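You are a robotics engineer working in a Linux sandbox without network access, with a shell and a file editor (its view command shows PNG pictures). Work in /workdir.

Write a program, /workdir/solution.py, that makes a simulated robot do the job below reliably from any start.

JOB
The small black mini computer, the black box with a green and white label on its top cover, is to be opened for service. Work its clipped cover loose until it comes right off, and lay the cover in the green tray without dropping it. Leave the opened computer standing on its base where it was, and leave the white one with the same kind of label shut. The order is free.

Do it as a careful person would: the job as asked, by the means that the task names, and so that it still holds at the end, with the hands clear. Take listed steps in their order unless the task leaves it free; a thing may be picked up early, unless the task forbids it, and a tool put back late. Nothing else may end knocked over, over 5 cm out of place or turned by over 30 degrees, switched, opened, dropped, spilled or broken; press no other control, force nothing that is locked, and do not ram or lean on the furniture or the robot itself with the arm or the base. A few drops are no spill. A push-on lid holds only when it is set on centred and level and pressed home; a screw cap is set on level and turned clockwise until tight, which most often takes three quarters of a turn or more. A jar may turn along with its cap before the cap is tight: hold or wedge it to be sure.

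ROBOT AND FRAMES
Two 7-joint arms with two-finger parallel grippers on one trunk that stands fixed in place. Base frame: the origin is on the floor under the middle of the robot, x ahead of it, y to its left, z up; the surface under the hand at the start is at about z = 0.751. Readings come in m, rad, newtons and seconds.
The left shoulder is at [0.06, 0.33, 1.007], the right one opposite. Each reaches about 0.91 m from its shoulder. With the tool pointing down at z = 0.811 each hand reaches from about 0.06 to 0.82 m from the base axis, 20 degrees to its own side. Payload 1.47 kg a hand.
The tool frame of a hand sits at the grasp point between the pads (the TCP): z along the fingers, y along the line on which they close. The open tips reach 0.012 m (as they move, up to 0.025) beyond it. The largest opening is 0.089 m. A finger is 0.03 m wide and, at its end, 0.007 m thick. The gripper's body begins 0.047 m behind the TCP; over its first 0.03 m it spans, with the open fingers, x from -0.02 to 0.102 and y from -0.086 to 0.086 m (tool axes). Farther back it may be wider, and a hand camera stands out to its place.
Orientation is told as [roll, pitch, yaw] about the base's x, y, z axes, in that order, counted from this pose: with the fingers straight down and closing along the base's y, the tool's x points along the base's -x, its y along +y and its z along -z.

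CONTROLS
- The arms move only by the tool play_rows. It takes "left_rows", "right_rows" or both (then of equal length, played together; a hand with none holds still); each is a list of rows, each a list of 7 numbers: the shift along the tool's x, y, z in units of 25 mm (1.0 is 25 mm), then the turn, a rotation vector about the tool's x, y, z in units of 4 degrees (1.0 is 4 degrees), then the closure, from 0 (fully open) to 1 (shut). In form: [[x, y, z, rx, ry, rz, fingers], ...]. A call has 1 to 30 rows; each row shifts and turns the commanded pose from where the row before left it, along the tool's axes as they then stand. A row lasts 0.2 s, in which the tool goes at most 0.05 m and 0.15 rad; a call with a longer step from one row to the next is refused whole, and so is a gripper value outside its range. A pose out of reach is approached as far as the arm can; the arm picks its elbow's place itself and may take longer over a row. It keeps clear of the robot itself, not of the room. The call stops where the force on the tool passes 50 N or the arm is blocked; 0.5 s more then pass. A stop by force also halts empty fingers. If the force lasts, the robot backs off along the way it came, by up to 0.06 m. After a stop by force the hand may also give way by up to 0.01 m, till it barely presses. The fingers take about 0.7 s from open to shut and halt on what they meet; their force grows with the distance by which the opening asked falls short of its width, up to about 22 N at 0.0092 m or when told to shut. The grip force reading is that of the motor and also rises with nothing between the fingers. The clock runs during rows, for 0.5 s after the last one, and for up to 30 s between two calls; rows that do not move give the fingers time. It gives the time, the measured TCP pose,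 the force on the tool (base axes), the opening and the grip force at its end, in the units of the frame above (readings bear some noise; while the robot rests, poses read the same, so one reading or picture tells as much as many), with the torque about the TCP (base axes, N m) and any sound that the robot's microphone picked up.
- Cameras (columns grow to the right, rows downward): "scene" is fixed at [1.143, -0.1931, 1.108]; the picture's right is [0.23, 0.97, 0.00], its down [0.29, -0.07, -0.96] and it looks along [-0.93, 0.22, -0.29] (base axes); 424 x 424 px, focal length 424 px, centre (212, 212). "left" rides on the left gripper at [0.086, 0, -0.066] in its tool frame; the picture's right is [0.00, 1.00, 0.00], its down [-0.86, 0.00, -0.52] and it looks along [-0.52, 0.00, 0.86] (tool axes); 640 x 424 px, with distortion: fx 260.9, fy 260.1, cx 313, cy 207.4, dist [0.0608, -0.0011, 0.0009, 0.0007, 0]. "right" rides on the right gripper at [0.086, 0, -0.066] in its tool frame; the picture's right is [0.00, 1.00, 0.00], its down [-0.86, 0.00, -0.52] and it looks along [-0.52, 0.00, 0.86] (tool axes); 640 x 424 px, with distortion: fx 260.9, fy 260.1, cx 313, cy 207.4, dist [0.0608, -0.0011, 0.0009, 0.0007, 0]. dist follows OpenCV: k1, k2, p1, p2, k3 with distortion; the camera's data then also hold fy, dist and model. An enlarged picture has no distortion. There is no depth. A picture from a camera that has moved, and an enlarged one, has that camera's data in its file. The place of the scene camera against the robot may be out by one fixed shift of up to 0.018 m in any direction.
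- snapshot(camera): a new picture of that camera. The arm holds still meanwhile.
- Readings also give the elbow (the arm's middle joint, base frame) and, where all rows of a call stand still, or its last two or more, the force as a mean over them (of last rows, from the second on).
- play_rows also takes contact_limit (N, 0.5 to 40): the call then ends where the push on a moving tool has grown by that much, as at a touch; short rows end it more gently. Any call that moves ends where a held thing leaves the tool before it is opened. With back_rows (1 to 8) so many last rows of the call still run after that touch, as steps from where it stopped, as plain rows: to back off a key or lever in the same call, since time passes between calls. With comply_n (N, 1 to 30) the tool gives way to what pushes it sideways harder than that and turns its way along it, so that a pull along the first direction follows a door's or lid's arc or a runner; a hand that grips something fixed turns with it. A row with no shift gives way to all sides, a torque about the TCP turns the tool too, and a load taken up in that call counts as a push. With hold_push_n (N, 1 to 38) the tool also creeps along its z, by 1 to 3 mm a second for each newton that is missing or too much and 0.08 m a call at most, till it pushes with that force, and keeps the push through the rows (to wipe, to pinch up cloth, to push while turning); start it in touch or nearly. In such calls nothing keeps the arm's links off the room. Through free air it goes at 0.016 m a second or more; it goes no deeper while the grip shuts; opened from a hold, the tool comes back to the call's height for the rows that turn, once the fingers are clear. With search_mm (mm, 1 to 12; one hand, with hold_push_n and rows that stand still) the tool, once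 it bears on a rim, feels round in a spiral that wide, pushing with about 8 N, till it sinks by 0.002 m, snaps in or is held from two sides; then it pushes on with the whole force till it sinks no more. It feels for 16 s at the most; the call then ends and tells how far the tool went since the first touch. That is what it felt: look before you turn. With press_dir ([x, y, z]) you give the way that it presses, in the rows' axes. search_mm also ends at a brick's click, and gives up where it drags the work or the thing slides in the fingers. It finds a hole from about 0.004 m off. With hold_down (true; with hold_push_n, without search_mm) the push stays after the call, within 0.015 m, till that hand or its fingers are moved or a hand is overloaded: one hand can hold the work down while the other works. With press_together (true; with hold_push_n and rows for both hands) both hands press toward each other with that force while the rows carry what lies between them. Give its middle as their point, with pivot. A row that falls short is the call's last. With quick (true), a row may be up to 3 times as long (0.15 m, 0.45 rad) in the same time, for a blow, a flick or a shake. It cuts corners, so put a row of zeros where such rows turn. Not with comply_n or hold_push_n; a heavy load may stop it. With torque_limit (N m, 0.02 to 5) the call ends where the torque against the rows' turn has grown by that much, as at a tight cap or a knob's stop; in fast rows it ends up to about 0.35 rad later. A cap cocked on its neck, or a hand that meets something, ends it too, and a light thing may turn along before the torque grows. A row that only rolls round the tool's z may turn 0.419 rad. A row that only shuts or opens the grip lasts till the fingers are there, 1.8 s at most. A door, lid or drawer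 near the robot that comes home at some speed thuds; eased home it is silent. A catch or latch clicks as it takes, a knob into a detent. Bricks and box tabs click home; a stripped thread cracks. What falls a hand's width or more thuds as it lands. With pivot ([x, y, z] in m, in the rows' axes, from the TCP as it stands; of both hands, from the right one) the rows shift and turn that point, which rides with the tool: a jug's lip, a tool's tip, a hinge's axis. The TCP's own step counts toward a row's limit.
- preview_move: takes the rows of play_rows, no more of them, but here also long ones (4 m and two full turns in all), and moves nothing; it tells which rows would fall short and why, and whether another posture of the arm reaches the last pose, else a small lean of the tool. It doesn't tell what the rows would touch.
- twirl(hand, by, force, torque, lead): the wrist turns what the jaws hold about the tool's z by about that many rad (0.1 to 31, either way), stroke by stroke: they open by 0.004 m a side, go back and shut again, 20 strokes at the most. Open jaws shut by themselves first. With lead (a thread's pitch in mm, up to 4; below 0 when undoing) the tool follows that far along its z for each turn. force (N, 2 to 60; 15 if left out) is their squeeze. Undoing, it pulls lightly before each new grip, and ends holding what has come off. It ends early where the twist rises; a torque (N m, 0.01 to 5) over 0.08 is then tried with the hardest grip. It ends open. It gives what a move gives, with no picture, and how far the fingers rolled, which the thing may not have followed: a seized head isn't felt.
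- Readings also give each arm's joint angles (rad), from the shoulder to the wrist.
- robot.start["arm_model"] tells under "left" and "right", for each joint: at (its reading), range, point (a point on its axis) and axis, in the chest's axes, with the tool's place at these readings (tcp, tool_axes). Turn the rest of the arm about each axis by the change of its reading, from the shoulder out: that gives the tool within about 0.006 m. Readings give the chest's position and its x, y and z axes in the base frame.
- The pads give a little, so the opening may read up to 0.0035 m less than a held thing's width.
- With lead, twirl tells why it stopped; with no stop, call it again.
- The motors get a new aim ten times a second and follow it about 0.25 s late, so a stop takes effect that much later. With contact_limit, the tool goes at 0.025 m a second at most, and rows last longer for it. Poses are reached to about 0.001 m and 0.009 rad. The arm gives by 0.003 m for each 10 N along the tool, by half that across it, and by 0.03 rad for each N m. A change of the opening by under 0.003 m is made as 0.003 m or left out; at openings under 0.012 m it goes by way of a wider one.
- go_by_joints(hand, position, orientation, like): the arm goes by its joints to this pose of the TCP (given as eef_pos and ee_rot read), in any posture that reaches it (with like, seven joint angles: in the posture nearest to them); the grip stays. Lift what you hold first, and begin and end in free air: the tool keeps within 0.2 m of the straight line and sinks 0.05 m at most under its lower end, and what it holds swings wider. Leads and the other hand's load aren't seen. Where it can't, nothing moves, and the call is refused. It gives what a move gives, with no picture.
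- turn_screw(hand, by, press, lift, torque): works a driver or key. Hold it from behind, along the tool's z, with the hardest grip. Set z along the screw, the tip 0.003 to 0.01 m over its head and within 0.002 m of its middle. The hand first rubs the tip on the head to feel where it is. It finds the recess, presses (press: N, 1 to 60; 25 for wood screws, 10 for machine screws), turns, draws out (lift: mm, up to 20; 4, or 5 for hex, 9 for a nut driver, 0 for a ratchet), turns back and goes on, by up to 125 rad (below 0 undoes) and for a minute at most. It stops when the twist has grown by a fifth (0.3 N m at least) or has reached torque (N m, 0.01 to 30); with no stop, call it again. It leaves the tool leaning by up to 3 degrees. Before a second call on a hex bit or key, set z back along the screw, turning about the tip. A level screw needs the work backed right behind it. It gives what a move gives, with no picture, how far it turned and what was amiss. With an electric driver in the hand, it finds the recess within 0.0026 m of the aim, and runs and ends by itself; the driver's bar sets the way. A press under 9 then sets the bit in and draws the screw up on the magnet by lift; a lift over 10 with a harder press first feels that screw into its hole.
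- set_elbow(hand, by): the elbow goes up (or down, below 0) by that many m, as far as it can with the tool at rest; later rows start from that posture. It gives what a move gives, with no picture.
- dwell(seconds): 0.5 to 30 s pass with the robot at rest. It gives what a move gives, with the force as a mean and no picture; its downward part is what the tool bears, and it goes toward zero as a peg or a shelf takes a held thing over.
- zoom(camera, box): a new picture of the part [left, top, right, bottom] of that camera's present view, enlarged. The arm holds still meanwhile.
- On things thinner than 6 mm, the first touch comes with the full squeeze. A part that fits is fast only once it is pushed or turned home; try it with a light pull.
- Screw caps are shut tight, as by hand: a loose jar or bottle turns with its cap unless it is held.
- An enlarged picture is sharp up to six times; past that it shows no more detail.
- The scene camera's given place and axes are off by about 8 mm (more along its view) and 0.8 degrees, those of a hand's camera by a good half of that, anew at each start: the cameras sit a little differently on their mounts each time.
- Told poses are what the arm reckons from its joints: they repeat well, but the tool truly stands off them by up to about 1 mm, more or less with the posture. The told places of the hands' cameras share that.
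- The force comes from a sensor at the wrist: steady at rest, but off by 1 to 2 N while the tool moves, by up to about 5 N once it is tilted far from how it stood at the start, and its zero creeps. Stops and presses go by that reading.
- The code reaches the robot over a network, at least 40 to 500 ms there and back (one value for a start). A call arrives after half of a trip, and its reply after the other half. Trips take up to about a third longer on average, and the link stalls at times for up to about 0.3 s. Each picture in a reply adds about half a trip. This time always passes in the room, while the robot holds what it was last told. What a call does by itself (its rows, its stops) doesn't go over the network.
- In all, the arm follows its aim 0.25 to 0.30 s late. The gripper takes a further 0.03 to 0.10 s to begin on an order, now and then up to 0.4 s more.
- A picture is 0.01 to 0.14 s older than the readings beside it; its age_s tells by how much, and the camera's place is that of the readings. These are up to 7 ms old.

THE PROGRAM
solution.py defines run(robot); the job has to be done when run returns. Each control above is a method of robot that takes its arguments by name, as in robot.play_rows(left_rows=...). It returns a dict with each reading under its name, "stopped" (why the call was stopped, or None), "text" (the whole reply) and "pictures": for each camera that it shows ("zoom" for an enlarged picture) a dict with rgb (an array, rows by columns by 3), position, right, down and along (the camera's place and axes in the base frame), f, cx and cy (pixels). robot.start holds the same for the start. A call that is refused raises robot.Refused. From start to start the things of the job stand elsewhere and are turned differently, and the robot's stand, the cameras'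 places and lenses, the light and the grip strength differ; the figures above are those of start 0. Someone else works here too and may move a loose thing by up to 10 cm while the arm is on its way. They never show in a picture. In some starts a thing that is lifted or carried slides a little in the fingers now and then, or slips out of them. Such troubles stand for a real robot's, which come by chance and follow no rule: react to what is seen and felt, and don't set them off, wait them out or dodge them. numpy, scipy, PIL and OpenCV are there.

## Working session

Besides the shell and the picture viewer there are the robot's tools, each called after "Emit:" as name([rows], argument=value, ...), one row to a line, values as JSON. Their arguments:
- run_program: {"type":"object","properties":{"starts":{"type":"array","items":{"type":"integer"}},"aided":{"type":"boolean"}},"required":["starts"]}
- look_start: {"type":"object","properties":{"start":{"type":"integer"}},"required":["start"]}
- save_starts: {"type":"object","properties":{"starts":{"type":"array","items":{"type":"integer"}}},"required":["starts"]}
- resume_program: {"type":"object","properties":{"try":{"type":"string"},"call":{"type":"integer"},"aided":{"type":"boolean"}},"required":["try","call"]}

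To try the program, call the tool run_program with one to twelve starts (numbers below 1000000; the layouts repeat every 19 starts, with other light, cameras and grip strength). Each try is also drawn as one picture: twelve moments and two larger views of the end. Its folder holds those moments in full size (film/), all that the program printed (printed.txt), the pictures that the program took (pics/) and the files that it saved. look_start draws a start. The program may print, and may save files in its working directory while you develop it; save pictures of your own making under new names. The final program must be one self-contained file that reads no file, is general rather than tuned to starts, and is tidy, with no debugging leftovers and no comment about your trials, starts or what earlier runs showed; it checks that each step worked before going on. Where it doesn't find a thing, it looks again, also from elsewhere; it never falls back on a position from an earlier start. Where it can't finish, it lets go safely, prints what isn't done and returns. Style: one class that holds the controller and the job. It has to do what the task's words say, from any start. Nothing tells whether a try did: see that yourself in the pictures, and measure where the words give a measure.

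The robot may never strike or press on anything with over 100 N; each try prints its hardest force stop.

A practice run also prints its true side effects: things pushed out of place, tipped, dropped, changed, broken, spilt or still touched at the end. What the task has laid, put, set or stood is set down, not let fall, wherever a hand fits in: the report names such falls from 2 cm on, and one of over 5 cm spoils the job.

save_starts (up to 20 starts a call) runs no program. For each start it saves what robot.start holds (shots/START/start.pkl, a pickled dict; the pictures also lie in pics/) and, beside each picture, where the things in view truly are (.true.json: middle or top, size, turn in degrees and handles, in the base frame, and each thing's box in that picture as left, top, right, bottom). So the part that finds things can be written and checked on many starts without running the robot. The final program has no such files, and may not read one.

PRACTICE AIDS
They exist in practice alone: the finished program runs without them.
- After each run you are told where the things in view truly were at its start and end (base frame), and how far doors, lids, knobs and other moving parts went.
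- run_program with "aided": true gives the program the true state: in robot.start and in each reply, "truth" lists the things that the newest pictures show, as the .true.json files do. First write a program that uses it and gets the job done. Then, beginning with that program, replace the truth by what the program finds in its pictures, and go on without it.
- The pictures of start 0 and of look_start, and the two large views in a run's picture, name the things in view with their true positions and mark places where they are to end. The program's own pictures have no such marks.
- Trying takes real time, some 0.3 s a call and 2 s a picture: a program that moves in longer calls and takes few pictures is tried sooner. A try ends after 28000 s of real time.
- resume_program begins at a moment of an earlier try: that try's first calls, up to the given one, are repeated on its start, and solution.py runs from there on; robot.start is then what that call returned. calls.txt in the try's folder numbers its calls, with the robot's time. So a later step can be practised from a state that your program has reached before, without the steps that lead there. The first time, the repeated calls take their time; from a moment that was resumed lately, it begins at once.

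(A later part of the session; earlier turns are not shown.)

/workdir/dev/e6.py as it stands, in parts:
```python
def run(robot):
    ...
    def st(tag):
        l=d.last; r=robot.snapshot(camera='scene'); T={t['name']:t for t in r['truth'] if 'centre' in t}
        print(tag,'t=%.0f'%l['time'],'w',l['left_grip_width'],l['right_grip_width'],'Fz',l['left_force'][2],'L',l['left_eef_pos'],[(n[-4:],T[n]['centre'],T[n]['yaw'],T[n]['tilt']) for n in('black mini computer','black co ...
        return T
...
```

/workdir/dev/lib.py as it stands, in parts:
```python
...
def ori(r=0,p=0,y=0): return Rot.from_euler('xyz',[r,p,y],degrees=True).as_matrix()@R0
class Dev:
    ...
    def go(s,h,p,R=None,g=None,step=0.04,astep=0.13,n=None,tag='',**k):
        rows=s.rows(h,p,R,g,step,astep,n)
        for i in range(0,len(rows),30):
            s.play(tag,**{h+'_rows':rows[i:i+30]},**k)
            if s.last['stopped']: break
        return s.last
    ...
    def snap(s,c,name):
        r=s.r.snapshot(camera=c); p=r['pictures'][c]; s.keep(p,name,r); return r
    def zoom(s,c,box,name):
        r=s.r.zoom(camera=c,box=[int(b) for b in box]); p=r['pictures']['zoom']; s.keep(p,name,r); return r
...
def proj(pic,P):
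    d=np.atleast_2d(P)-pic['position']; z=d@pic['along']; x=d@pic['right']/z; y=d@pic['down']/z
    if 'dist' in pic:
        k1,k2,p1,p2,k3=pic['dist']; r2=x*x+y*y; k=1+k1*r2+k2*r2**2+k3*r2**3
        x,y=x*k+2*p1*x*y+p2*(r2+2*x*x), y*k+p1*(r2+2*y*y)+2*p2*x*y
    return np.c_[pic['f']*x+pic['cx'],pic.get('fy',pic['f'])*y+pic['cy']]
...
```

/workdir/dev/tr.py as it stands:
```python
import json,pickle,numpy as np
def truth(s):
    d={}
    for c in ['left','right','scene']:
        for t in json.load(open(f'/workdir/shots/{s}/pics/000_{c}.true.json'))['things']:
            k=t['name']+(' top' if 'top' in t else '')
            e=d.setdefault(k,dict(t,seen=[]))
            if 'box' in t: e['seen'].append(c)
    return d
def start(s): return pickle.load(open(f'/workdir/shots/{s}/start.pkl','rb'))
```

View /workdir/runs/008_start6/film.png

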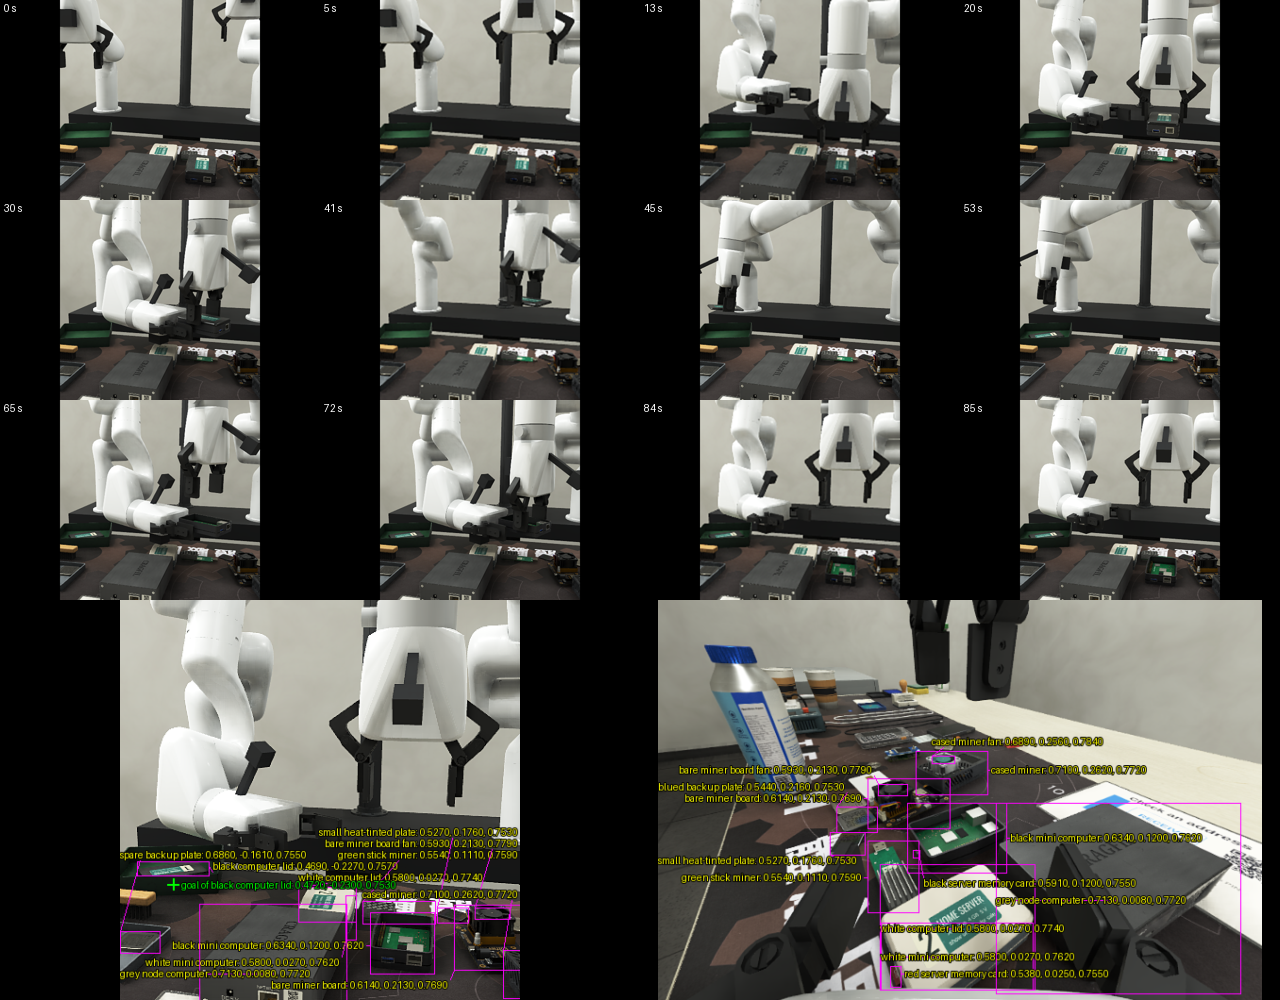

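```bash
cd /workdir; cat > dev/ortho.py <<'E'
import sys; sys.path.insert(0,'/workdir/dev')
from tr import *; from lib import *
def ortho(pic,x0,x1,y0,y1,z,res):
    X,Y=np.meshgrid(np.arange(x0,x1,res),np.arange(y0,y1,res),indexing='ij')
    P=np.c_[X.ravel(),Y.ravel(),np.full(X.size,z)]
    uv=proj(pic,P).astype(np.float32).reshape(*X.shape,2)
    return cv2.remap(pic['rgb'],uv[...,0]-.5,uv[...,1]-.5,cv2.INTER_LINEAR)
if __name__=='__main__':
    p=pickle.load(open('runs/002_start0/bz.pkl','rb'))[0]
    a=ortho(p,0.583-.06,0.583+.06,0.169-.045,0.169+.045,0.778,0.0002)
    s=start(3)
    b=ortho(s['pictures']['right'],0.3,1.05,-0.85,0.65,0.751,0.0025/2*1.0)
    W=np.zeros((600,450+1200,3),np.uint8); W[:a.shape[0],:a.shape[1]]=a[:600,:450]; W[:600,450:]=b[:600,:1200]
    cv2.imwrite('dev/v.png',W[...,::-1])
E
python3 dev/ortho.py
cat > dev/e7.py <<'E'
def run(robot):
    d=Dev(robot); d.rep=lambda t='':None
    c=np.array([0.634,0.12,0.773])
    d.go('left',c+[-0.03,0,0.10],ori(0,-31,180))
    r=d.snap('left','a'); u,v=proj(r['pictures']['left'],c)[0]
    d.zoom('left',[u-120,v-80,u+120,v+80],'az')
    d.go('left',c+[0,0,0.06],ori(0,0,180))
    r=d.snap('left','b'); u,v=proj(r['pictures']['left'],c)[0]
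    d.zoom('left',[u-120,v-80,u+120,v+80],'bz')
E
cat dev/lib.py dev/e7.py > solution.py
```

```text
Traceback (most recent call last):
  File "/workdir/dev/ortho.py", line 13, in <module>
    W=np.zeros((600,450+1200,3),np.uint8); W[:a.shape[0],:a.shape[1]]=a[:600,:450]; W[:600,450:]=b[:600,:1200]
                                           ~^^^^^^^^^^^^^^^^^^^^^^^^^
ValueError: could not broadcast input array from shape (600,450,3) into shape (600,451,3)
```

View /workdir/dev/v.png

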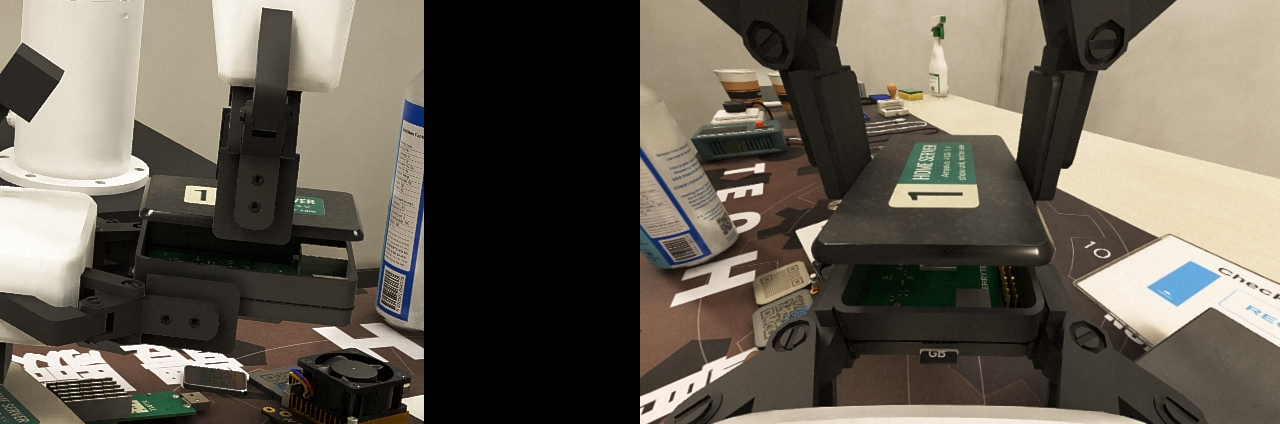

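Emit:
resume_program(try="runs/008_start6", call=46, aided=true)

```text
start 6: the program crashed; ended at 87 s after 3 calls; force stops 0; side effects: none; picture: runs/009_start6/film.png
truly, at the start (base frame, m): black mini computer middle [0.632, 0.12, 0.762], turned 0.0 degrees; black computer lid middle [0.632, 0.12, 0.774], turned 0.0 degrees; green dice tray top [0.472, -0.229, 0.753], turned 19.0 degrees; water can cap middle [0.472, 0.351, 0.926], turned 21.0 degrees; bench dust brush middle [0.615, -0.25, 0.766], turned 90.0 degrees; green dice tray middle [0.472, -0.229, 0.765], turned -71.0 degrees; spare backup plate middle [0.686, -0.161, 0.755], turned 4.0 degrees; spare backup plate middle [0.686, -0.209, 0.755], turned 0.0 degrees; grey plate tray middle [0.71, -0.185, 0.757], turned 0.0 degrees; node power button middle [0.654, -0.042, 0.771], slid to -0.0 (shut 0.0, open 0.001); water can middle [0.472, 0.351, 0.841], turned 21.0 degrees; spare washer middle [0.679, -0.284, 0.754], turned 51.0 degrees; spare backup plate middle [0.734, -0.209, 0.755], turned 2.0 degrees; spare washer middle [0.679, -0.316, 0.754], turned 0.0 degrees; spare washer middle [0.71, -0.284, 0.754], turned 68.0 degrees; yellow washer tray middle [0.71, -0.3, 0.757], turned 0.0 degrees
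truly, at the end (base frame, m): black mini computer middle [0.634, 0.12, 0.762], turned 0.0 degrees; black computer lid middle [0.469, -0.227, 0.757], turned -50.0 degrees; white computer lid middle [0.58, 0.027, 0.774], turned 3.0 degrees; white mini computer middle [0.58, 0.027, 0.762], turned 3.0 degrees; red server memory card middle [0.538, 0.025, 0.755], turned -87.0 degrees; black server memory card middle [0.591, 0.12, 0.755], turned -90.0 degrees; green stick miner middle [0.554, 0.111, 0.759], turned 0.0 degrees; bare miner board fan middle [0.593, 0.213, 0.779], turned to 0.0 degrees (shut 0.0, open 360.0); bare miner board middle [0.614, 0.213, 0.769], turned 13.0 degrees; miner board reset button middle [0.635, 0.211, 0.759], slid to -0.0 (shut 0.0, open 0.0); miner board page button middle [0.643, 0.213, 0.759], slid to -0.0 (shut 0.0, open 0.0); small heat-tinted plate middle [0.527, 0.176, 0.753], turned -30.0 degrees; blued backup plate middle [0.544, 0.216, 0.753], turned 8.0 degrees; grey node computer middle [0.713, 0.008, 0.772], turned -2.0 degrees; square blank backup plate middle [0.542, 0.256, 0.753], turned 8.0 degrees; cased miner middle [0.71, 0.262, 0.772], turned 15.0 degrees
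truly, parts that move: node power button slides from 0 (shut) to 1 (open) mm: -0 at the start, -0 to -0 on the way, -0 at the end; bare miner board fan turns from 0 (shut) to 360 (open) degrees: 0 at the start, 0 to 0 on the way, 0 at the end; cased miner fan turns from 0 (shut) to 360 (open) degrees: 0 at the start, 0 to 0 on the way, 0 at the end; miner board reset button slides from 0 (shut) to 0 (open) mm: -0 at the start, -0 to -0 on the way, -0 at the end; miner board page button slides from 0 (shut) to 0 (open) mm: -0 at the start, -0 to -0 on the way, -0 at the end
Traceback (most recent call last):
  File "solution.py", line 68, in run
    d.zoom('left',[u-120,v-80,u+120,v+80],'az')
    ~~~~~~^^^^^^^^^^^^^^^^^^^^^^^^^^^^^^^^^^^^^
  File "solution.py", line 43, in zoom
    r=s.r.zoom(camera=c,box=[int(b) for b in box]); p=r['pictures']['zoom']; s.keep(p,name,r); return r
Refused: -7 is not a number from 0 to 424
```

```bash
cd /workdir; sed -i 's/W\[:a.shape\[0\],:a.shape\[1\]\]=a/W[:600,:450]=a/' dev/ortho.py; python3 dev/ortho.py; cp dev/v.png dev/o.png
cat > dev/e7.py <<'E'
def run(robot):
    d=Dev(robot); d.rep=lambda t='':None
    c=np.array([0.634,0.12,0.773])
    def z(n):
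        r=d.snap('left',n); u,v=proj(r['pictures']['left'],c)[0]; v=np.clip(v,110,310)
        d.zoom('left',[u-160,v-106,u+160,v+106],n+'z')
    d.go('left',c+[-0.04,0,0.05],ori(0,31,180)); z('a')
    d.go('left',c+[0,0,0.06],ori(0,0,180)); z('b')
E
cat dev/lib.py dev/e7.py > solution.py
```

```text
(no output)
```

Emit:
resume_program(try="runs/008_start6", call=46, aided=true)

```text
start 6: the program ran to its end; ended at 89 s after 6 calls; force stops 0; side effects: none; picture: runs/010_start6/film.png
truly, at the start (base frame, m): black mini computer middle [0.632, 0.12, 0.762], turned 0.0 degrees; black computer lid middle [0.632, 0.12, 0.774], turned 0.0 degrees; green dice tray top [0.472, -0.229, 0.753], turned 19.0 degrees; water can cap middle [0.472, 0.351, 0.926], turned 21.0 degrees; bench dust brush middle [0.615, -0.25, 0.766], turned 90.0 degrees; green dice tray middle [0.472, -0.229, 0.765], turned -71.0 degrees; spare backup plate middle [0.686, -0.161, 0.755], turned 4.0 degrees; spare backup plate middle [0.686, -0.209, 0.755], turned 0.0 degrees; grey plate tray middle [0.71, -0.185, 0.757], turned 0.0 degrees; node power button middle [0.654, -0.042, 0.771], slid to -0.0 (shut 0.0, open 0.001); water can middle [0.472, 0.351, 0.841], turned 21.0 degrees; spare washer middle [0.679, -0.284, 0.754], turned 51.0 degrees; spare backup plate middle [0.734, -0.209, 0.755], turned 2.0 degrees; spare washer middle [0.679, -0.316, 0.754], turned 0.0 degrees; spare washer middle [0.71, -0.284, 0.754], turned 68.0 degrees; yellow washer tray middle [0.71, -0.3, 0.757], turned 0.0 degrees
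truly, at the end (base frame, m): black mini computer middle [0.634, 0.12, 0.762], turned 0.0 degrees; black computer lid middle [0.469, -0.227, 0.757], turned -50.0 degrees; white computer lid middle [0.58, 0.027, 0.774], turned 3.0 degrees; black server memory card middle [0.591, 0.12, 0.755], turned -90.0 degrees; white mini computer middle [0.58, 0.027, 0.762], turned 3.0 degrees; red server memory card middle [0.538, 0.025, 0.755], turned -87.0 degrees; green stick miner middle [0.554, 0.111, 0.759], turned 0.0 degrees; bare miner board fan middle [0.593, 0.213, 0.779], turned to 0.0 degrees (shut 0.0, open 360.0); miner board reset button middle [0.635, 0.211, 0.759], slid to -0.0 (shut 0.0, open 0.0); miner board page button middle [0.643, 0.213, 0.759], slid to -0.0 (shut 0.0, open 0.0); bare miner board middle [0.614, 0.213, 0.769], turned 13.0 degrees; small heat-tinted plate middle [0.527, 0.176, 0.753], turned -30.0 degrees; grey node computer middle [0.713, 0.008, 0.772], turned -2.0 degrees; blued backup plate middle [0.544, 0.216, 0.753], turned 8.0 degrees; cased miner fan middle [0.689, 0.256, 0.784], turned to 0.0 degrees (shut 0.0, open 360.0); cased miner middle [0.71, 0.262, 0.772], turned 15.0 degrees
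truly, parts that move: node power button slides from 0 (shut) to 1 (open) mm: -0 at the start, -0 to -0 on the way, -0 at the end; bare miner board fan turns from 0 (shut) to 360 (open) degrees: 0 at the start, 0 to 0 on the way, 0 at the end; cased miner fan turns from 0 (shut) to 360 (open) degrees: 0 at the start, 0 to 0 on the way, 0 at the end; miner board reset button slides from 0 (shut) to 0 (open) mm: -0 at the start, -0 to -0 on the way, -0 at the end; miner board page button slides from 0 (shut) to 0 (open) mm: -0 at the start, -0 to -0 on the way, -0 at the end
```

```bash
cd /workdir; python3 - <<'E'
from PIL import Image
W=Image.new('RGB',(1650,1024)); W.paste(Image.open('dev/o.png'),(0,0))
for i,n in enumerate(['az','bz']): W.paste(Image.open(f'runs/010_start6/{n}.png'),(640*i,600))
W.save('dev/v.png')
E
```

```text
(no output)
```

View /workdir/dev/v.png

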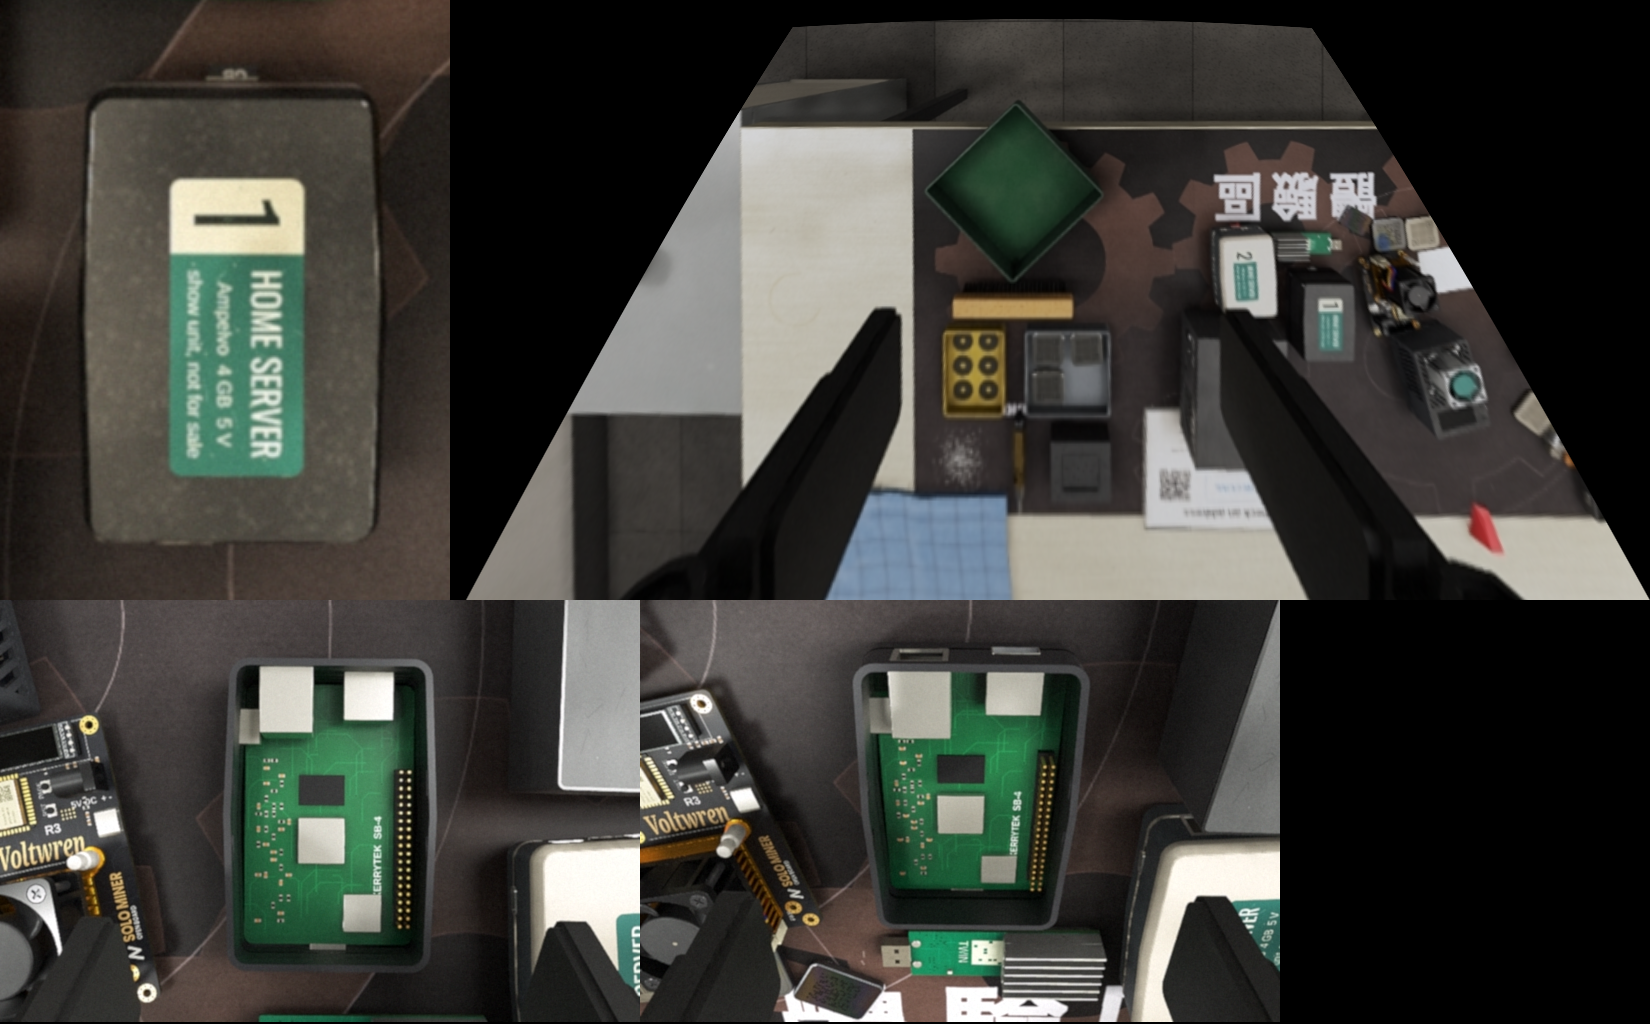

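```bash
cd /workdir; cat > dev/meas.py <<'E'
from ortho import *
# triangulate hand-picked corners of the metal parts from two views
A=pickle.load(open('/workdir/runs/010_start6/az.pkl','rb'))[0]; B=pickle.load(open('/workdir/runs/010_start6/bz.pkl','rb'))[0]
def ray(p,u,v): 
    d=p['along']+p['right']*(u-p['cx'])/p['f']+p['down']*(v-p['cy'])/p['f']; return p['position'],d/np.linalg.norm(d)
def tri(a,b):
    M=np.zeros((3,3));y=np.zeros(3)
    for o,d in(ray(A,a[0],a[1]-600),ray(B,b[0]-640,b[1]-600)):
        Q=np.eye(3)-np.outer(d,d);M+=Q;y+=Q@o
    return (np.linalg.solve(M,y)-[0.634,0.12,0.751])*1000
for n,a,b in [('eth near L',(260,732),(893,738)),('eth near R',(313,732),(950,738)),('usb near L',(344,720),(986,715)),('usb near R',(393,720),(1042,715)),
 ('soc far L',(298,818),(937,797)),('soc near R',(345,864),(984,834)),('wifi far L',(343,895),(981,856)),('wifi near R',(381,932),(1016,883)),
 ('ram far L',(298,775),(937,755)),('ram near R',(345,806),(985,783)),
 ('pcb near L',(246,943),(881,888)),('pcb near R',(415,943),(1037,888)),('rim far mid',(330,659),(972,663)),('rim near mid',(330,971),(966,929)),('rim L',(225,815),(862,815)),('rim R',(436,815),(1074,815))]:
    print(n,tri(a,b).round(1))
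for y in (0.755,0.77):
    pass
print(ray(A,372,72),)
for n,uv,z in [('eth far',(285,667),0.771),('usb far',(370,672),0.765)]:
    o,d=ray(A,uv[0],uv[1]-600); print(n,((o+d*(z-o[2])/d[2])-[0.634,0.12,0.751])*1000)
E
cd dev; python3 meas.py
```

```text
eth near L [23.8 18.  20.6]
eth near R [23.8  2.6 20.6]
usb near L [28.2 -7.  15.4]
usb near R [ 28.1 -22.   15.5]
soc far L [-1.6  7.4 10.2]
soc near R [-16.1  -7.4   9.8]
wifi far L [-26.   -6.7   8.9]
wifi near R [-37.6 -18.8   9.2]
ram far L [12.   7.3  8.1]
ram near R [ 2.1 -7.5  8. ]
pcb near L [-41.2  26.3   7.7]
pcb near R [-41.4 -28.1   7.8]
rim far mid [44.8 -2.8 22. ]
rim near mid [-45.7  -1.9  22.8]
rim L [-0.5 28.5 21.6]
rim R [ -0.7 -33.2  21.6]
(array([0.6345, 0.12  , 0.9252]), array([ 0.25567115, -0.09401228, -0.96218187]))
eth far [43.07310922 10.57113559 20.        ]
usb far [ 43.07133674 -15.04051706  14.        ]
```

```bash
cd /workdir; cat > dev/main.py <<'E'
"""Open the black mini computer and lay its cover in the green tray.

The computer is too light to stay put under a pull, and too low for a finger to
take its base alone on the desk. So the left hand lifts it by the cover, the
right hand clamps the base from the side, and the left hand pulls the cover off,
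lays it in the tray, takes the base over and sets it back in its place.

Poses are 4 x 4 matrices in the base frame. A part's frame lies in the middle of
its top, with x toward the ports and z up. Lengths are in m, angles in degrees.
"""
import cv2
import numpy as np
from scipy.optimize import least_squares
from scipy.spatial.transform import Rotation

LEFT, RIGHT = "left", "right"
SHOULDER = {LEFT: np.array([0.06, 0.33]), RIGHT: np.array([0.06, -0.33])}
TOOL_DOWN = np.diag([-1.0, 1.0, -1.0])
FULL_OPENING = 0.089
FINGER_HALF_WIDTH = 0.015
TIP_REACH = ([0.004, 0.044, 0.064, 0.071, 0.080, 0.089],      # opening
             [0.025, 0.0235, 0.020, 0.018, 0.0153, 0.012])    # tips beyond the TCP
UPRIGHT_REACH = 0.70        # from the shoulder, with the fingers straight down
HAND_LENGTH = 0.25          # from the wrist to the TCP
TOP_POSTURE = [0.3, 0.1, 0.0, 1.7, 0.0, 1.3, 0.3]        # left arm, camera on the far side
SIDE_POSTURE = [0.0, 0.6, -0.2, 2.0, 2.5, 1.3, -2.7]     # right arm, wrist above a level hand

DESK_GUESS = 0.751
BOX_HEIGHT = 0.027          # computer with its cover
TRAY_SIDE, TRAY_HEIGHT, TRAY_FLOOR = 0.150, 0.028, 0.002

# A part's look: patches (x0, x1, y0, y1, z, colour) to find it by, and rectangles
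# (x0, x1, y0, y1, z, colour weights, sides) whose edges give its exact pose.
BLACK, WHITE, TEAL = (60, 60, 58), (215, 215, 200), (60, 135, 110)
BOARD, METAL = (30, 95, 50), (190, 190, 185)
RED_PLANE, LABEL_PLANE = (1, 0, 0), (-1, 2, 0)
COVER = {
    "name": "cover", "height": 0.009, "width": 0.064, "find_z": 0.0,
    "patches": [(-0.044, 0.044, -0.028, 0.028, 0.0, BLACK),
                (-0.0295, -0.0135, -0.014, 0.014, 0.0, WHITE),
                (-0.0135, 0.0325, -0.014, 0.014, 0.0, TEAL)],
    "edges": [(-0.0295, 0.0325, -0.014, 0.014, 0.0, LABEL_PLANE, "xXyY"),
              (-0.0295, -0.0135, -0.014, 0.014, 0.0, RED_PLANE, "X")],
}
BASE = {
    "name": "base", "height": 0.022, "width": 0.0624, "find_z": -0.010,
    "patches": [(-0.046, 0.046, -0.031, 0.031, 0.0, BLACK),
                (-0.041, 0.043, -0.026, 0.026, -0.014, BOARD),
                (0.0243, 0.044, 0.005, 0.0203, -0.0015, METAL),
                (0.0286, 0.044, -0.0197, -0.0047, -0.0065, METAL),
                (-0.0158, -0.0008, -0.0052, 0.0098, -0.012, METAL),
                (-0.0372, -0.0254, -0.0165, -0.0045, -0.013, METAL)],
    "edges": [(0.0243, 0.040, 0.005, 0.0203, -0.0015, RED_PLANE, "xy"),
              (0.0286, 0.038, -0.0197, -0.0047, -0.0065, RED_PLANE, "xyY"),
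              (-0.0158, -0.0008, -0.0052, 0.0098, -0.012, RED_PLANE, "xXyY"),
              (-0.0372, -0.0254, -0.0165, -0.0045, -0.013, RED_PLANE, "xXyY")],
}

COVER_DEPTH = 0.009         # of the left fingertips under the cover's top
BASE_DEPTH = 0.012          # of the left fingertips under the base's rim
BASE_OFFSET = 0.015         # of the left fingers from the base's middle, clear of the clamp
CLAMP_DROP = 0.012          # of the right fingers' upper edge under the cover's top
CLAMP_SETBACK = 0.022       # of the right TCP from the computer's middle
CLAMP_SKEW = 25.0           # between the right hand and its arm's plane
WORK_HEIGHT = 0.127         # of the cover's top over the desk, while both hands work
TRAVEL_HEIGHT = 0.31        # over the desk, clear of tall things
LOOK_HEIGHT = 0.06          # of the TCP over a part, for a close look
ATTEMPTS = 5


class Job:
    """The controller of both arms, their cameras, and the steps of the job."""

    def __init__(self, robot):
        self.robot = robot
        self.state = robot.start
        self.closure = {LEFT: 0.0, RIGHT: 0.0}
        self.camera_shift = np.zeros(3)     # left camera's mounting error, tool axes
        self.desk = DESK_GUESS
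        self.home = None                    # where the closed computer stood
        self.tray = None                    # middle of the tray, x and y
        self.station = None                 # where the two hands meet
        self.popped = False

    # ---------------------------------------------------------------- geometry

    @staticmethod
    def frame(position=(0, 0, 0), yaw=0.0, pitch=0.0):
        pose = np.eye(4)
        pose[:3, :3] = Rotation.from_euler("yz", [pitch, yaw], degrees=True).as_matrix()
        pose[:3, 3] = position
        return pose

    @staticmethod
    def apply(pose, points):
        return np.asarray(points) @ pose[:3, :3].T + pose[:3, 3]

    @staticmethod
    def bearing(vector):
        return np.degrees(np.arctan2(vector[1], vector[0]))

    @staticmethod
    def tilt(pose):
        return np.degrees(np.arccos(min(1.0, abs(pose[2, 2]))))

    @staticmethod
    def apart(a, b):
        """Distance and angle between two poses."""
        angle = Rotation.from_matrix(a[:3, :3].T @ b[:3, :3]).magnitude()
        return np.linalg.norm(a[:3, 3] - b[:3, 3]), np.degrees(angle)

    def levelled(self, pose):
        return self.frame(pose[:3, 3], self.bearing(pose[:3, 0]))

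    def raised(self, pose, by):
        return self.frame((0, 0, by)) @ pose

    def from_above(self, part_pose, height, along=0.0, turn=0.0):
        """Tool pose over a part, closing across it, the camera over the part's x."""
        return part_pose @ self.frame((along, 0, height), yaw=turn) @ np.diag([1, -1, -1, 1])

    def facing(self, part_pose, direction):
        """The part's frame, turned end for end if that brings its x nearer to direction."""
        ahead = self.frame(yaw=direction)[:3, 0]
        return part_pose if part_pose[:3, 0] @ ahead >= 0 else part_pose @ self.frame(yaw=180)

    # ------------------------------------------------------------------ vision

    @staticmethod
    def project(picture, points):
        ray = np.asarray(points) - picture["position"]
        depth = np.maximum(ray @ picture["along"], 1e-3)
        x, y = ray @ picture["right"] / depth, ray @ picture["down"] / depth
        k1, k2, p1, p2, k3 = picture.get("dist", np.zeros(5))
        r2 = np.minimum(x * x + y * y, 9.0)
        radial = 1 + r2 * (k1 + r2 * (k2 + r2 * k3))
        u = x * radial + 2 * p1 * x * y + p2 * (r2 + 2 * x * x)
        v = y * radial + p1 * (r2 + 2 * y * y) + 2 * p2 * x * y
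        return np.stack([picture["f"] * u + picture["cx"] - 0.5,
                         picture.get("fy", picture["f"]) * v + picture["cy"] - 0.5], -1)

    def sample(self, picture, image, points):
        """The image's values at a two-dimensional grid of points in space; 0 outside."""
        pixels = np.clip(self.project(picture, points), -10, 10000).astype(np.float32)
        return cv2.remap(image.astype(np.float32), pixels, None, cv2.INTER_LINEAR)

    @staticmethod
    def grid(middle, half, z, step):
        ticks = step * np.arange(-round(half / step), round(half / step) + 1)
        x, y = np.meshgrid(middle[0] + ticks, middle[1] + ticks, indexing="ij")
        return np.stack([x, y, np.full_like(x, z)], -1)

    @staticmethod
    def features(rgb):
        red, green = rgb[..., 0], rgb[..., 1]
        return [np.sqrt(red + 10), np.sqrt(np.maximum(2 * green - red, 0) + 10)]

    def candidates(self, picture, part, middle, half, z):
        """Level poses at height z where the picture resembles the part, best first."""
        points = self.grid(middle, half + 0.05, z + part["find_z"], 0.002)
        view = self.features(self.sample(picture, picture["rgb"], points))
        window = self.grid((0, 0), 0.056, 0.0, 0.002)
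        best = np.full(points.shape[:2], -1.0, np.float32)
        best_yaw = np.zeros_like(best)
        for yaw in range(0, 360, 10):
            x, y, _ = np.moveaxis(self.apply(self.frame(yaw=-yaw), window), -1, 0)
            drawing = np.zeros(window.shape, np.float32)
            for x0, x1, y0, y1, _, colour in part["patches"]:
                drawing[(x0 <= x) & (x < x1) & (y0 <= y) & (y < y1)] = colour
            mask = drawing.any(-1).astype(np.float32)
            product = spread = norm = 0.0
            for seen, drawn in zip(view, self.features(drawing)):
                drawn = (drawn - drawn[mask > 0].mean()) * mask
                product += cv2.filter2D(seen, -1, drawn)
                spread += (cv2.filter2D(seen * seen, -1, mask)
                           - cv2.filter2D(seen, -1, mask) ** 2 / mask.sum())
                norm += (drawn ** 2).sum()
            score = product / np.sqrt(norm * np.maximum(spread, 0.05 * norm))
            best_yaw[score > best] = yaw
            best = np.maximum(best, score)
        peaks = (best == cv2.dilate(best, np.ones((15, 15), np.uint8))) & (best > 0.45)
        order = sorted(zip(*np.nonzero(peaks)), key=lambda at: -best[at])
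        return [self.frame((*points[at][:2], z), best_yaw[at]) for at in order[:4]]

    @staticmethod
    def outline(part):
        """Points on the part's edges, their outward normals and their colour weights."""
        points, normals, weights = [], [], []
        for x0, x1, y0, y1, z, colour, sides in part["edges"]:
            ends = {"x": ((x0, y0), (x0, y1), (-1, 0)), "X": ((x1, y0), (x1, y1), (1, 0)),
                    "y": ((x0, y0), (x1, y0), (0, -1)), "Y": ((x0, y1), (x1, y1), (0, 1))}
            for side in sides:
                a, b, normal = map(np.array, ends[side])
                count = max(4, round(np.linalg.norm(b - a) / 0.003))
                for share in np.linspace(0.15, 0.85, count):
                    points.append([*(a + share * (b - a)), z])
                    normals.append([*normal, 0])
                    weights.append(colour)
        return np.array(points), np.array(normals, float), np.array(weights, float)

    def refine(self, picture, part, pose):
        """Fit the pose to the part's edges; None if too few of them agree with it."""
        points, normals, weights = self.outline(part)
        image = cv2.GaussianBlur(picture["rgb"].astype(np.float32), (0, 0), 0.7)
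        guess, rows = pose, np.arange(len(points))
        for span in (0.006, 0.004, 0.002, 0.0015):
            steps = np.arange(-span - 0.0006, span + 0.00061, 0.0001)
            probes = points[:, None] + normals[:, None] * steps[:, None]
            colours = self.sample(picture, image, self.apply(pose, probes))
            profile = (colours * weights[:, None]).sum(-1)
            fall = profile[:, :-12] - profile[:, 12:]
            at = fall.argmax(1)
            clear = fall[rows, at] > np.maximum(3.0, 0.2 * np.median(fall[rows, at]))
            if clear.mean() < 0.6:
                return None
            rays = self.apply(pose, probes[rows, at + 6]) - picture["position"]

            def misses(trial):
                inverse = np.linalg.inv(trial)
                eye, way = self.apply(inverse, picture["position"]), rays @ inverse[:3, :3].T
                hits = eye + way * ((points[:, 2] - eye[2]) / way[:, 2])[:, None]
                return ((hits - points) * normals).sum(1)

            def changed(change):
                step = self.frame(change[:3])
                step[:3, :3] = Rotation.from_rotvec(change[3:]).as_matrix()
                return guess @ step

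            fit = least_squares(
                lambda change: np.r_[misses(changed(change))[clear] / 0.0003, change[3:5] / 0.1],
                np.zeros(6), loss="soft_l1", x_scale=[1, 1, 1, 20, 20, 20])
            pose = changed(fit.x)
        agree = clear & (np.abs(misses(pose)) < 0.0007)
        return pose if agree.mean() > 0.75 else None

    def locate(self, picture, part, middle, half, z):
        """The part's pose, sought within half of middle with its top near height z."""
        for guess in self.candidates(picture, part, middle, half, z):
            pose = self.refine(picture, part, guess)
            if pose is not None and abs(pose[2, 3] - z) < 0.05:
                return pose
        return None

    def unhidden(self, picture, hand):
        """1 where the picture shows the room, 0 where the hand or its load may hide it."""
        inner = self.opening(hand) / 2 - 0.003
        boxes = [((-0.019, 0.019), (side * inner, side * (inner + 0.024)), (-0.05, 0.024))
                 for side in (-1, 1)]
        boxes.append(((-0.03, 0.03), (-0.09, 0.09), (-0.06, -0.015)))
        if self.holding(hand):
            boxes.append(((-0.055, 0.055), (-0.036, 0.036), (0.008, 0.024)))
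        mask = np.ones(picture["rgb"].shape[:2], np.uint8)
        for box in boxes:
            corners = np.stack(np.meshgrid(*box), -1).reshape(-1, 3)
            pixels = self.project(picture, self.apply(self.tool(hand), corners))
            cv2.fillConvexPoly(mask, cv2.convexHull(pixels.astype(np.int32)), 0)
        return mask

    def locate_tray(self, picture, hand, middle, half):
        """x and y of the square that the green pixels fill best, or None."""
        red, green, blue = cv2.split(cv2.GaussianBlur(picture["rgb"].astype(np.float32), (0, 0), 1))
        is_green = (green > 1.2 * red + 2) & (green > 1.15 * blue)
        points = self.grid(middle, half + TRAY_SIDE, self.desk + 0.8 * TRAY_HEIGHT, 0.003)
        shown = self.unhidden(picture, hand)
        votes = self.sample(picture, shown * (2.0 * is_green - 1), points)
        window = self.grid((0, 0), 0.75 * TRAY_SIDE, 0.0, 0.003)
        best, place = 0.2, None
        for yaw in range(0, 90, 5):
            square = np.abs(self.apply(self.frame(yaw=yaw), window)).max(-1) < TRAY_SIDE / 2
            score = cv2.filter2D(votes, -1, (square / square.sum()).astype(np.float32))
            if score.max() > best:
                best, place = score.max(), points[score > score.max() - 0.002].mean(0)[:2]
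        return place

    def look(self, hand):
        self.state = self.robot.snapshot(camera=hand)
        picture = dict(self.state["pictures"][hand])
        if hand == LEFT:
            picture["position"] = picture["position"] + self.tool(LEFT)[:3, :3] @ self.camera_shift
        return picture

    # ------------------------------------------------------------------ motion

    def tool(self, hand):
        pose = self.frame(self.state[hand + "_eef_pos"])
        pose[:3, :3] = Rotation.from_euler("xyz", self.state[hand + "_ee_rot"]).as_matrix() @ TOOL_DOWN
        return pose

    def opening(self, hand):
        return self.state[hand + "_grip_width"]

    def holding(self, hand):
        return self.closure[hand] > 0.4 and 0.055 < self.opening(hand) < 0.072
E
cat > dev/t1.py <<'E'
import sys,time; sys.path.insert(0,'/workdir/dev')
from tr import *; import main as m; import numpy as np
class Rb: pass
for s in map(int,sys.argv[1:]):
    r=Rb(); r.start=start(s); j=m.Job(r); T=truth(s); out=f'{s}'
    c=np.array(T['black computer lid']['centre']); c[2]=0.778
    for h in('left','right'):
        p=r.start['pictures'][h]; t=time.time()
        q=j.locate(p,m.COVER,(0.6,0.1),0.35,0.778)
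        out+=f' | {h} '+('None' if q is None else f"{((q[:3,3]-c)*1000).round(0)} y{j.bearing(q[:3,0]):.0f} t{j.tilt(q):.0f}")
        tr=j.locate_tray(p,h,(0.55,-0.1),0.4)
        out+=' tray '+('None' if tr is None else str(((tr-T['green dice tray']['centre'][:2])*1000).round(0)) if 'green dice tray' in T else str(tr.round(3)))
    print(out,'%.1fs'%(time.time()-t))
E
python3 dev/t1.py $(seq 0 18)
```

```text
0 | left [11.  2. -5.] y0 t1 tray None | right [ -0.   9. -13.] y0 t0 tray [-8.  4.] 1.7s
1 | left [ 8.  1. -8.] y1 t2 tray None | right None tray [ 0.478 -0.232] 1.8s
2 | left [ 17.  -1. -16.] y1 t4 tray [-1. -1.] | right [1. 1. 3.] y2 t1 tray [ 5. -7.] 1.7s
3 | left [3. 3. 2.] y0 t2 tray [-2. -2.] | right None tray [-2.  6.] 1.8s
4 | left [12.  4. -7.] y1 t3 tray None | right [  3.  11. -11.] y0 t0 tray [-4.  1.] 1.7s
5 | left [-2.  6. -2.] y-1 t0 tray None | right None tray [-10.  -2.] 1.9s
6 | left None tray [-12.  27.] | right [ 10.  11. -11.] y-0 t0 tray [0. 5.] 1.7s
7 | left None tray [2. 6.] | right [ 7. -1. -8.] y-1 t2 tray [ -1. -10.] 1.8s
8 | left [ 20.  -3. -13.] y0 t1 tray None | right [ 11.   5. -11.] y1 t1 tray [-1. -3.] 1.7s
9 | left None tray None | right None tray [-3.  2.] 1.9s
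10 | left None tray [-14.  21.] | right None tray [ 8. -5.] 2.1s
11 | left [ 5. -4.  2.] y1 t2 tray None | right [ 10.  10. -11.] y-0 t0 tray [1. 0.] 1.7s
12 | left [ 8. -0. -7.] y1 t0 tray None | right None tray [-1. -3.] 1.9s
13 | left [ 2. -0.  1.] y-0 t1 tray None | right None tray [-4.  2.] 1.8s
14 | left [  8.  -3. -10.] y0 t1 tray None | right None tray [5. 8.] 1.8s
15 | left [ 9.  2. -6.] y1 t1 tray None | right [  7.   8. -13.] y-1 t1 tray [ 0.412 -0.112] 1.6s
16 | left None tray None | right None tray [6. 1.] 1.8s
17 | left [ 13.  -2. -16.] y-0 t2 tray [-2. 14.] | right None tray [-2. -5.] 1.8s
18 | left [21.  4. -9.] y1 t1 tray [13. 19.] | right None tray [-1.  3.] 1.8s
```

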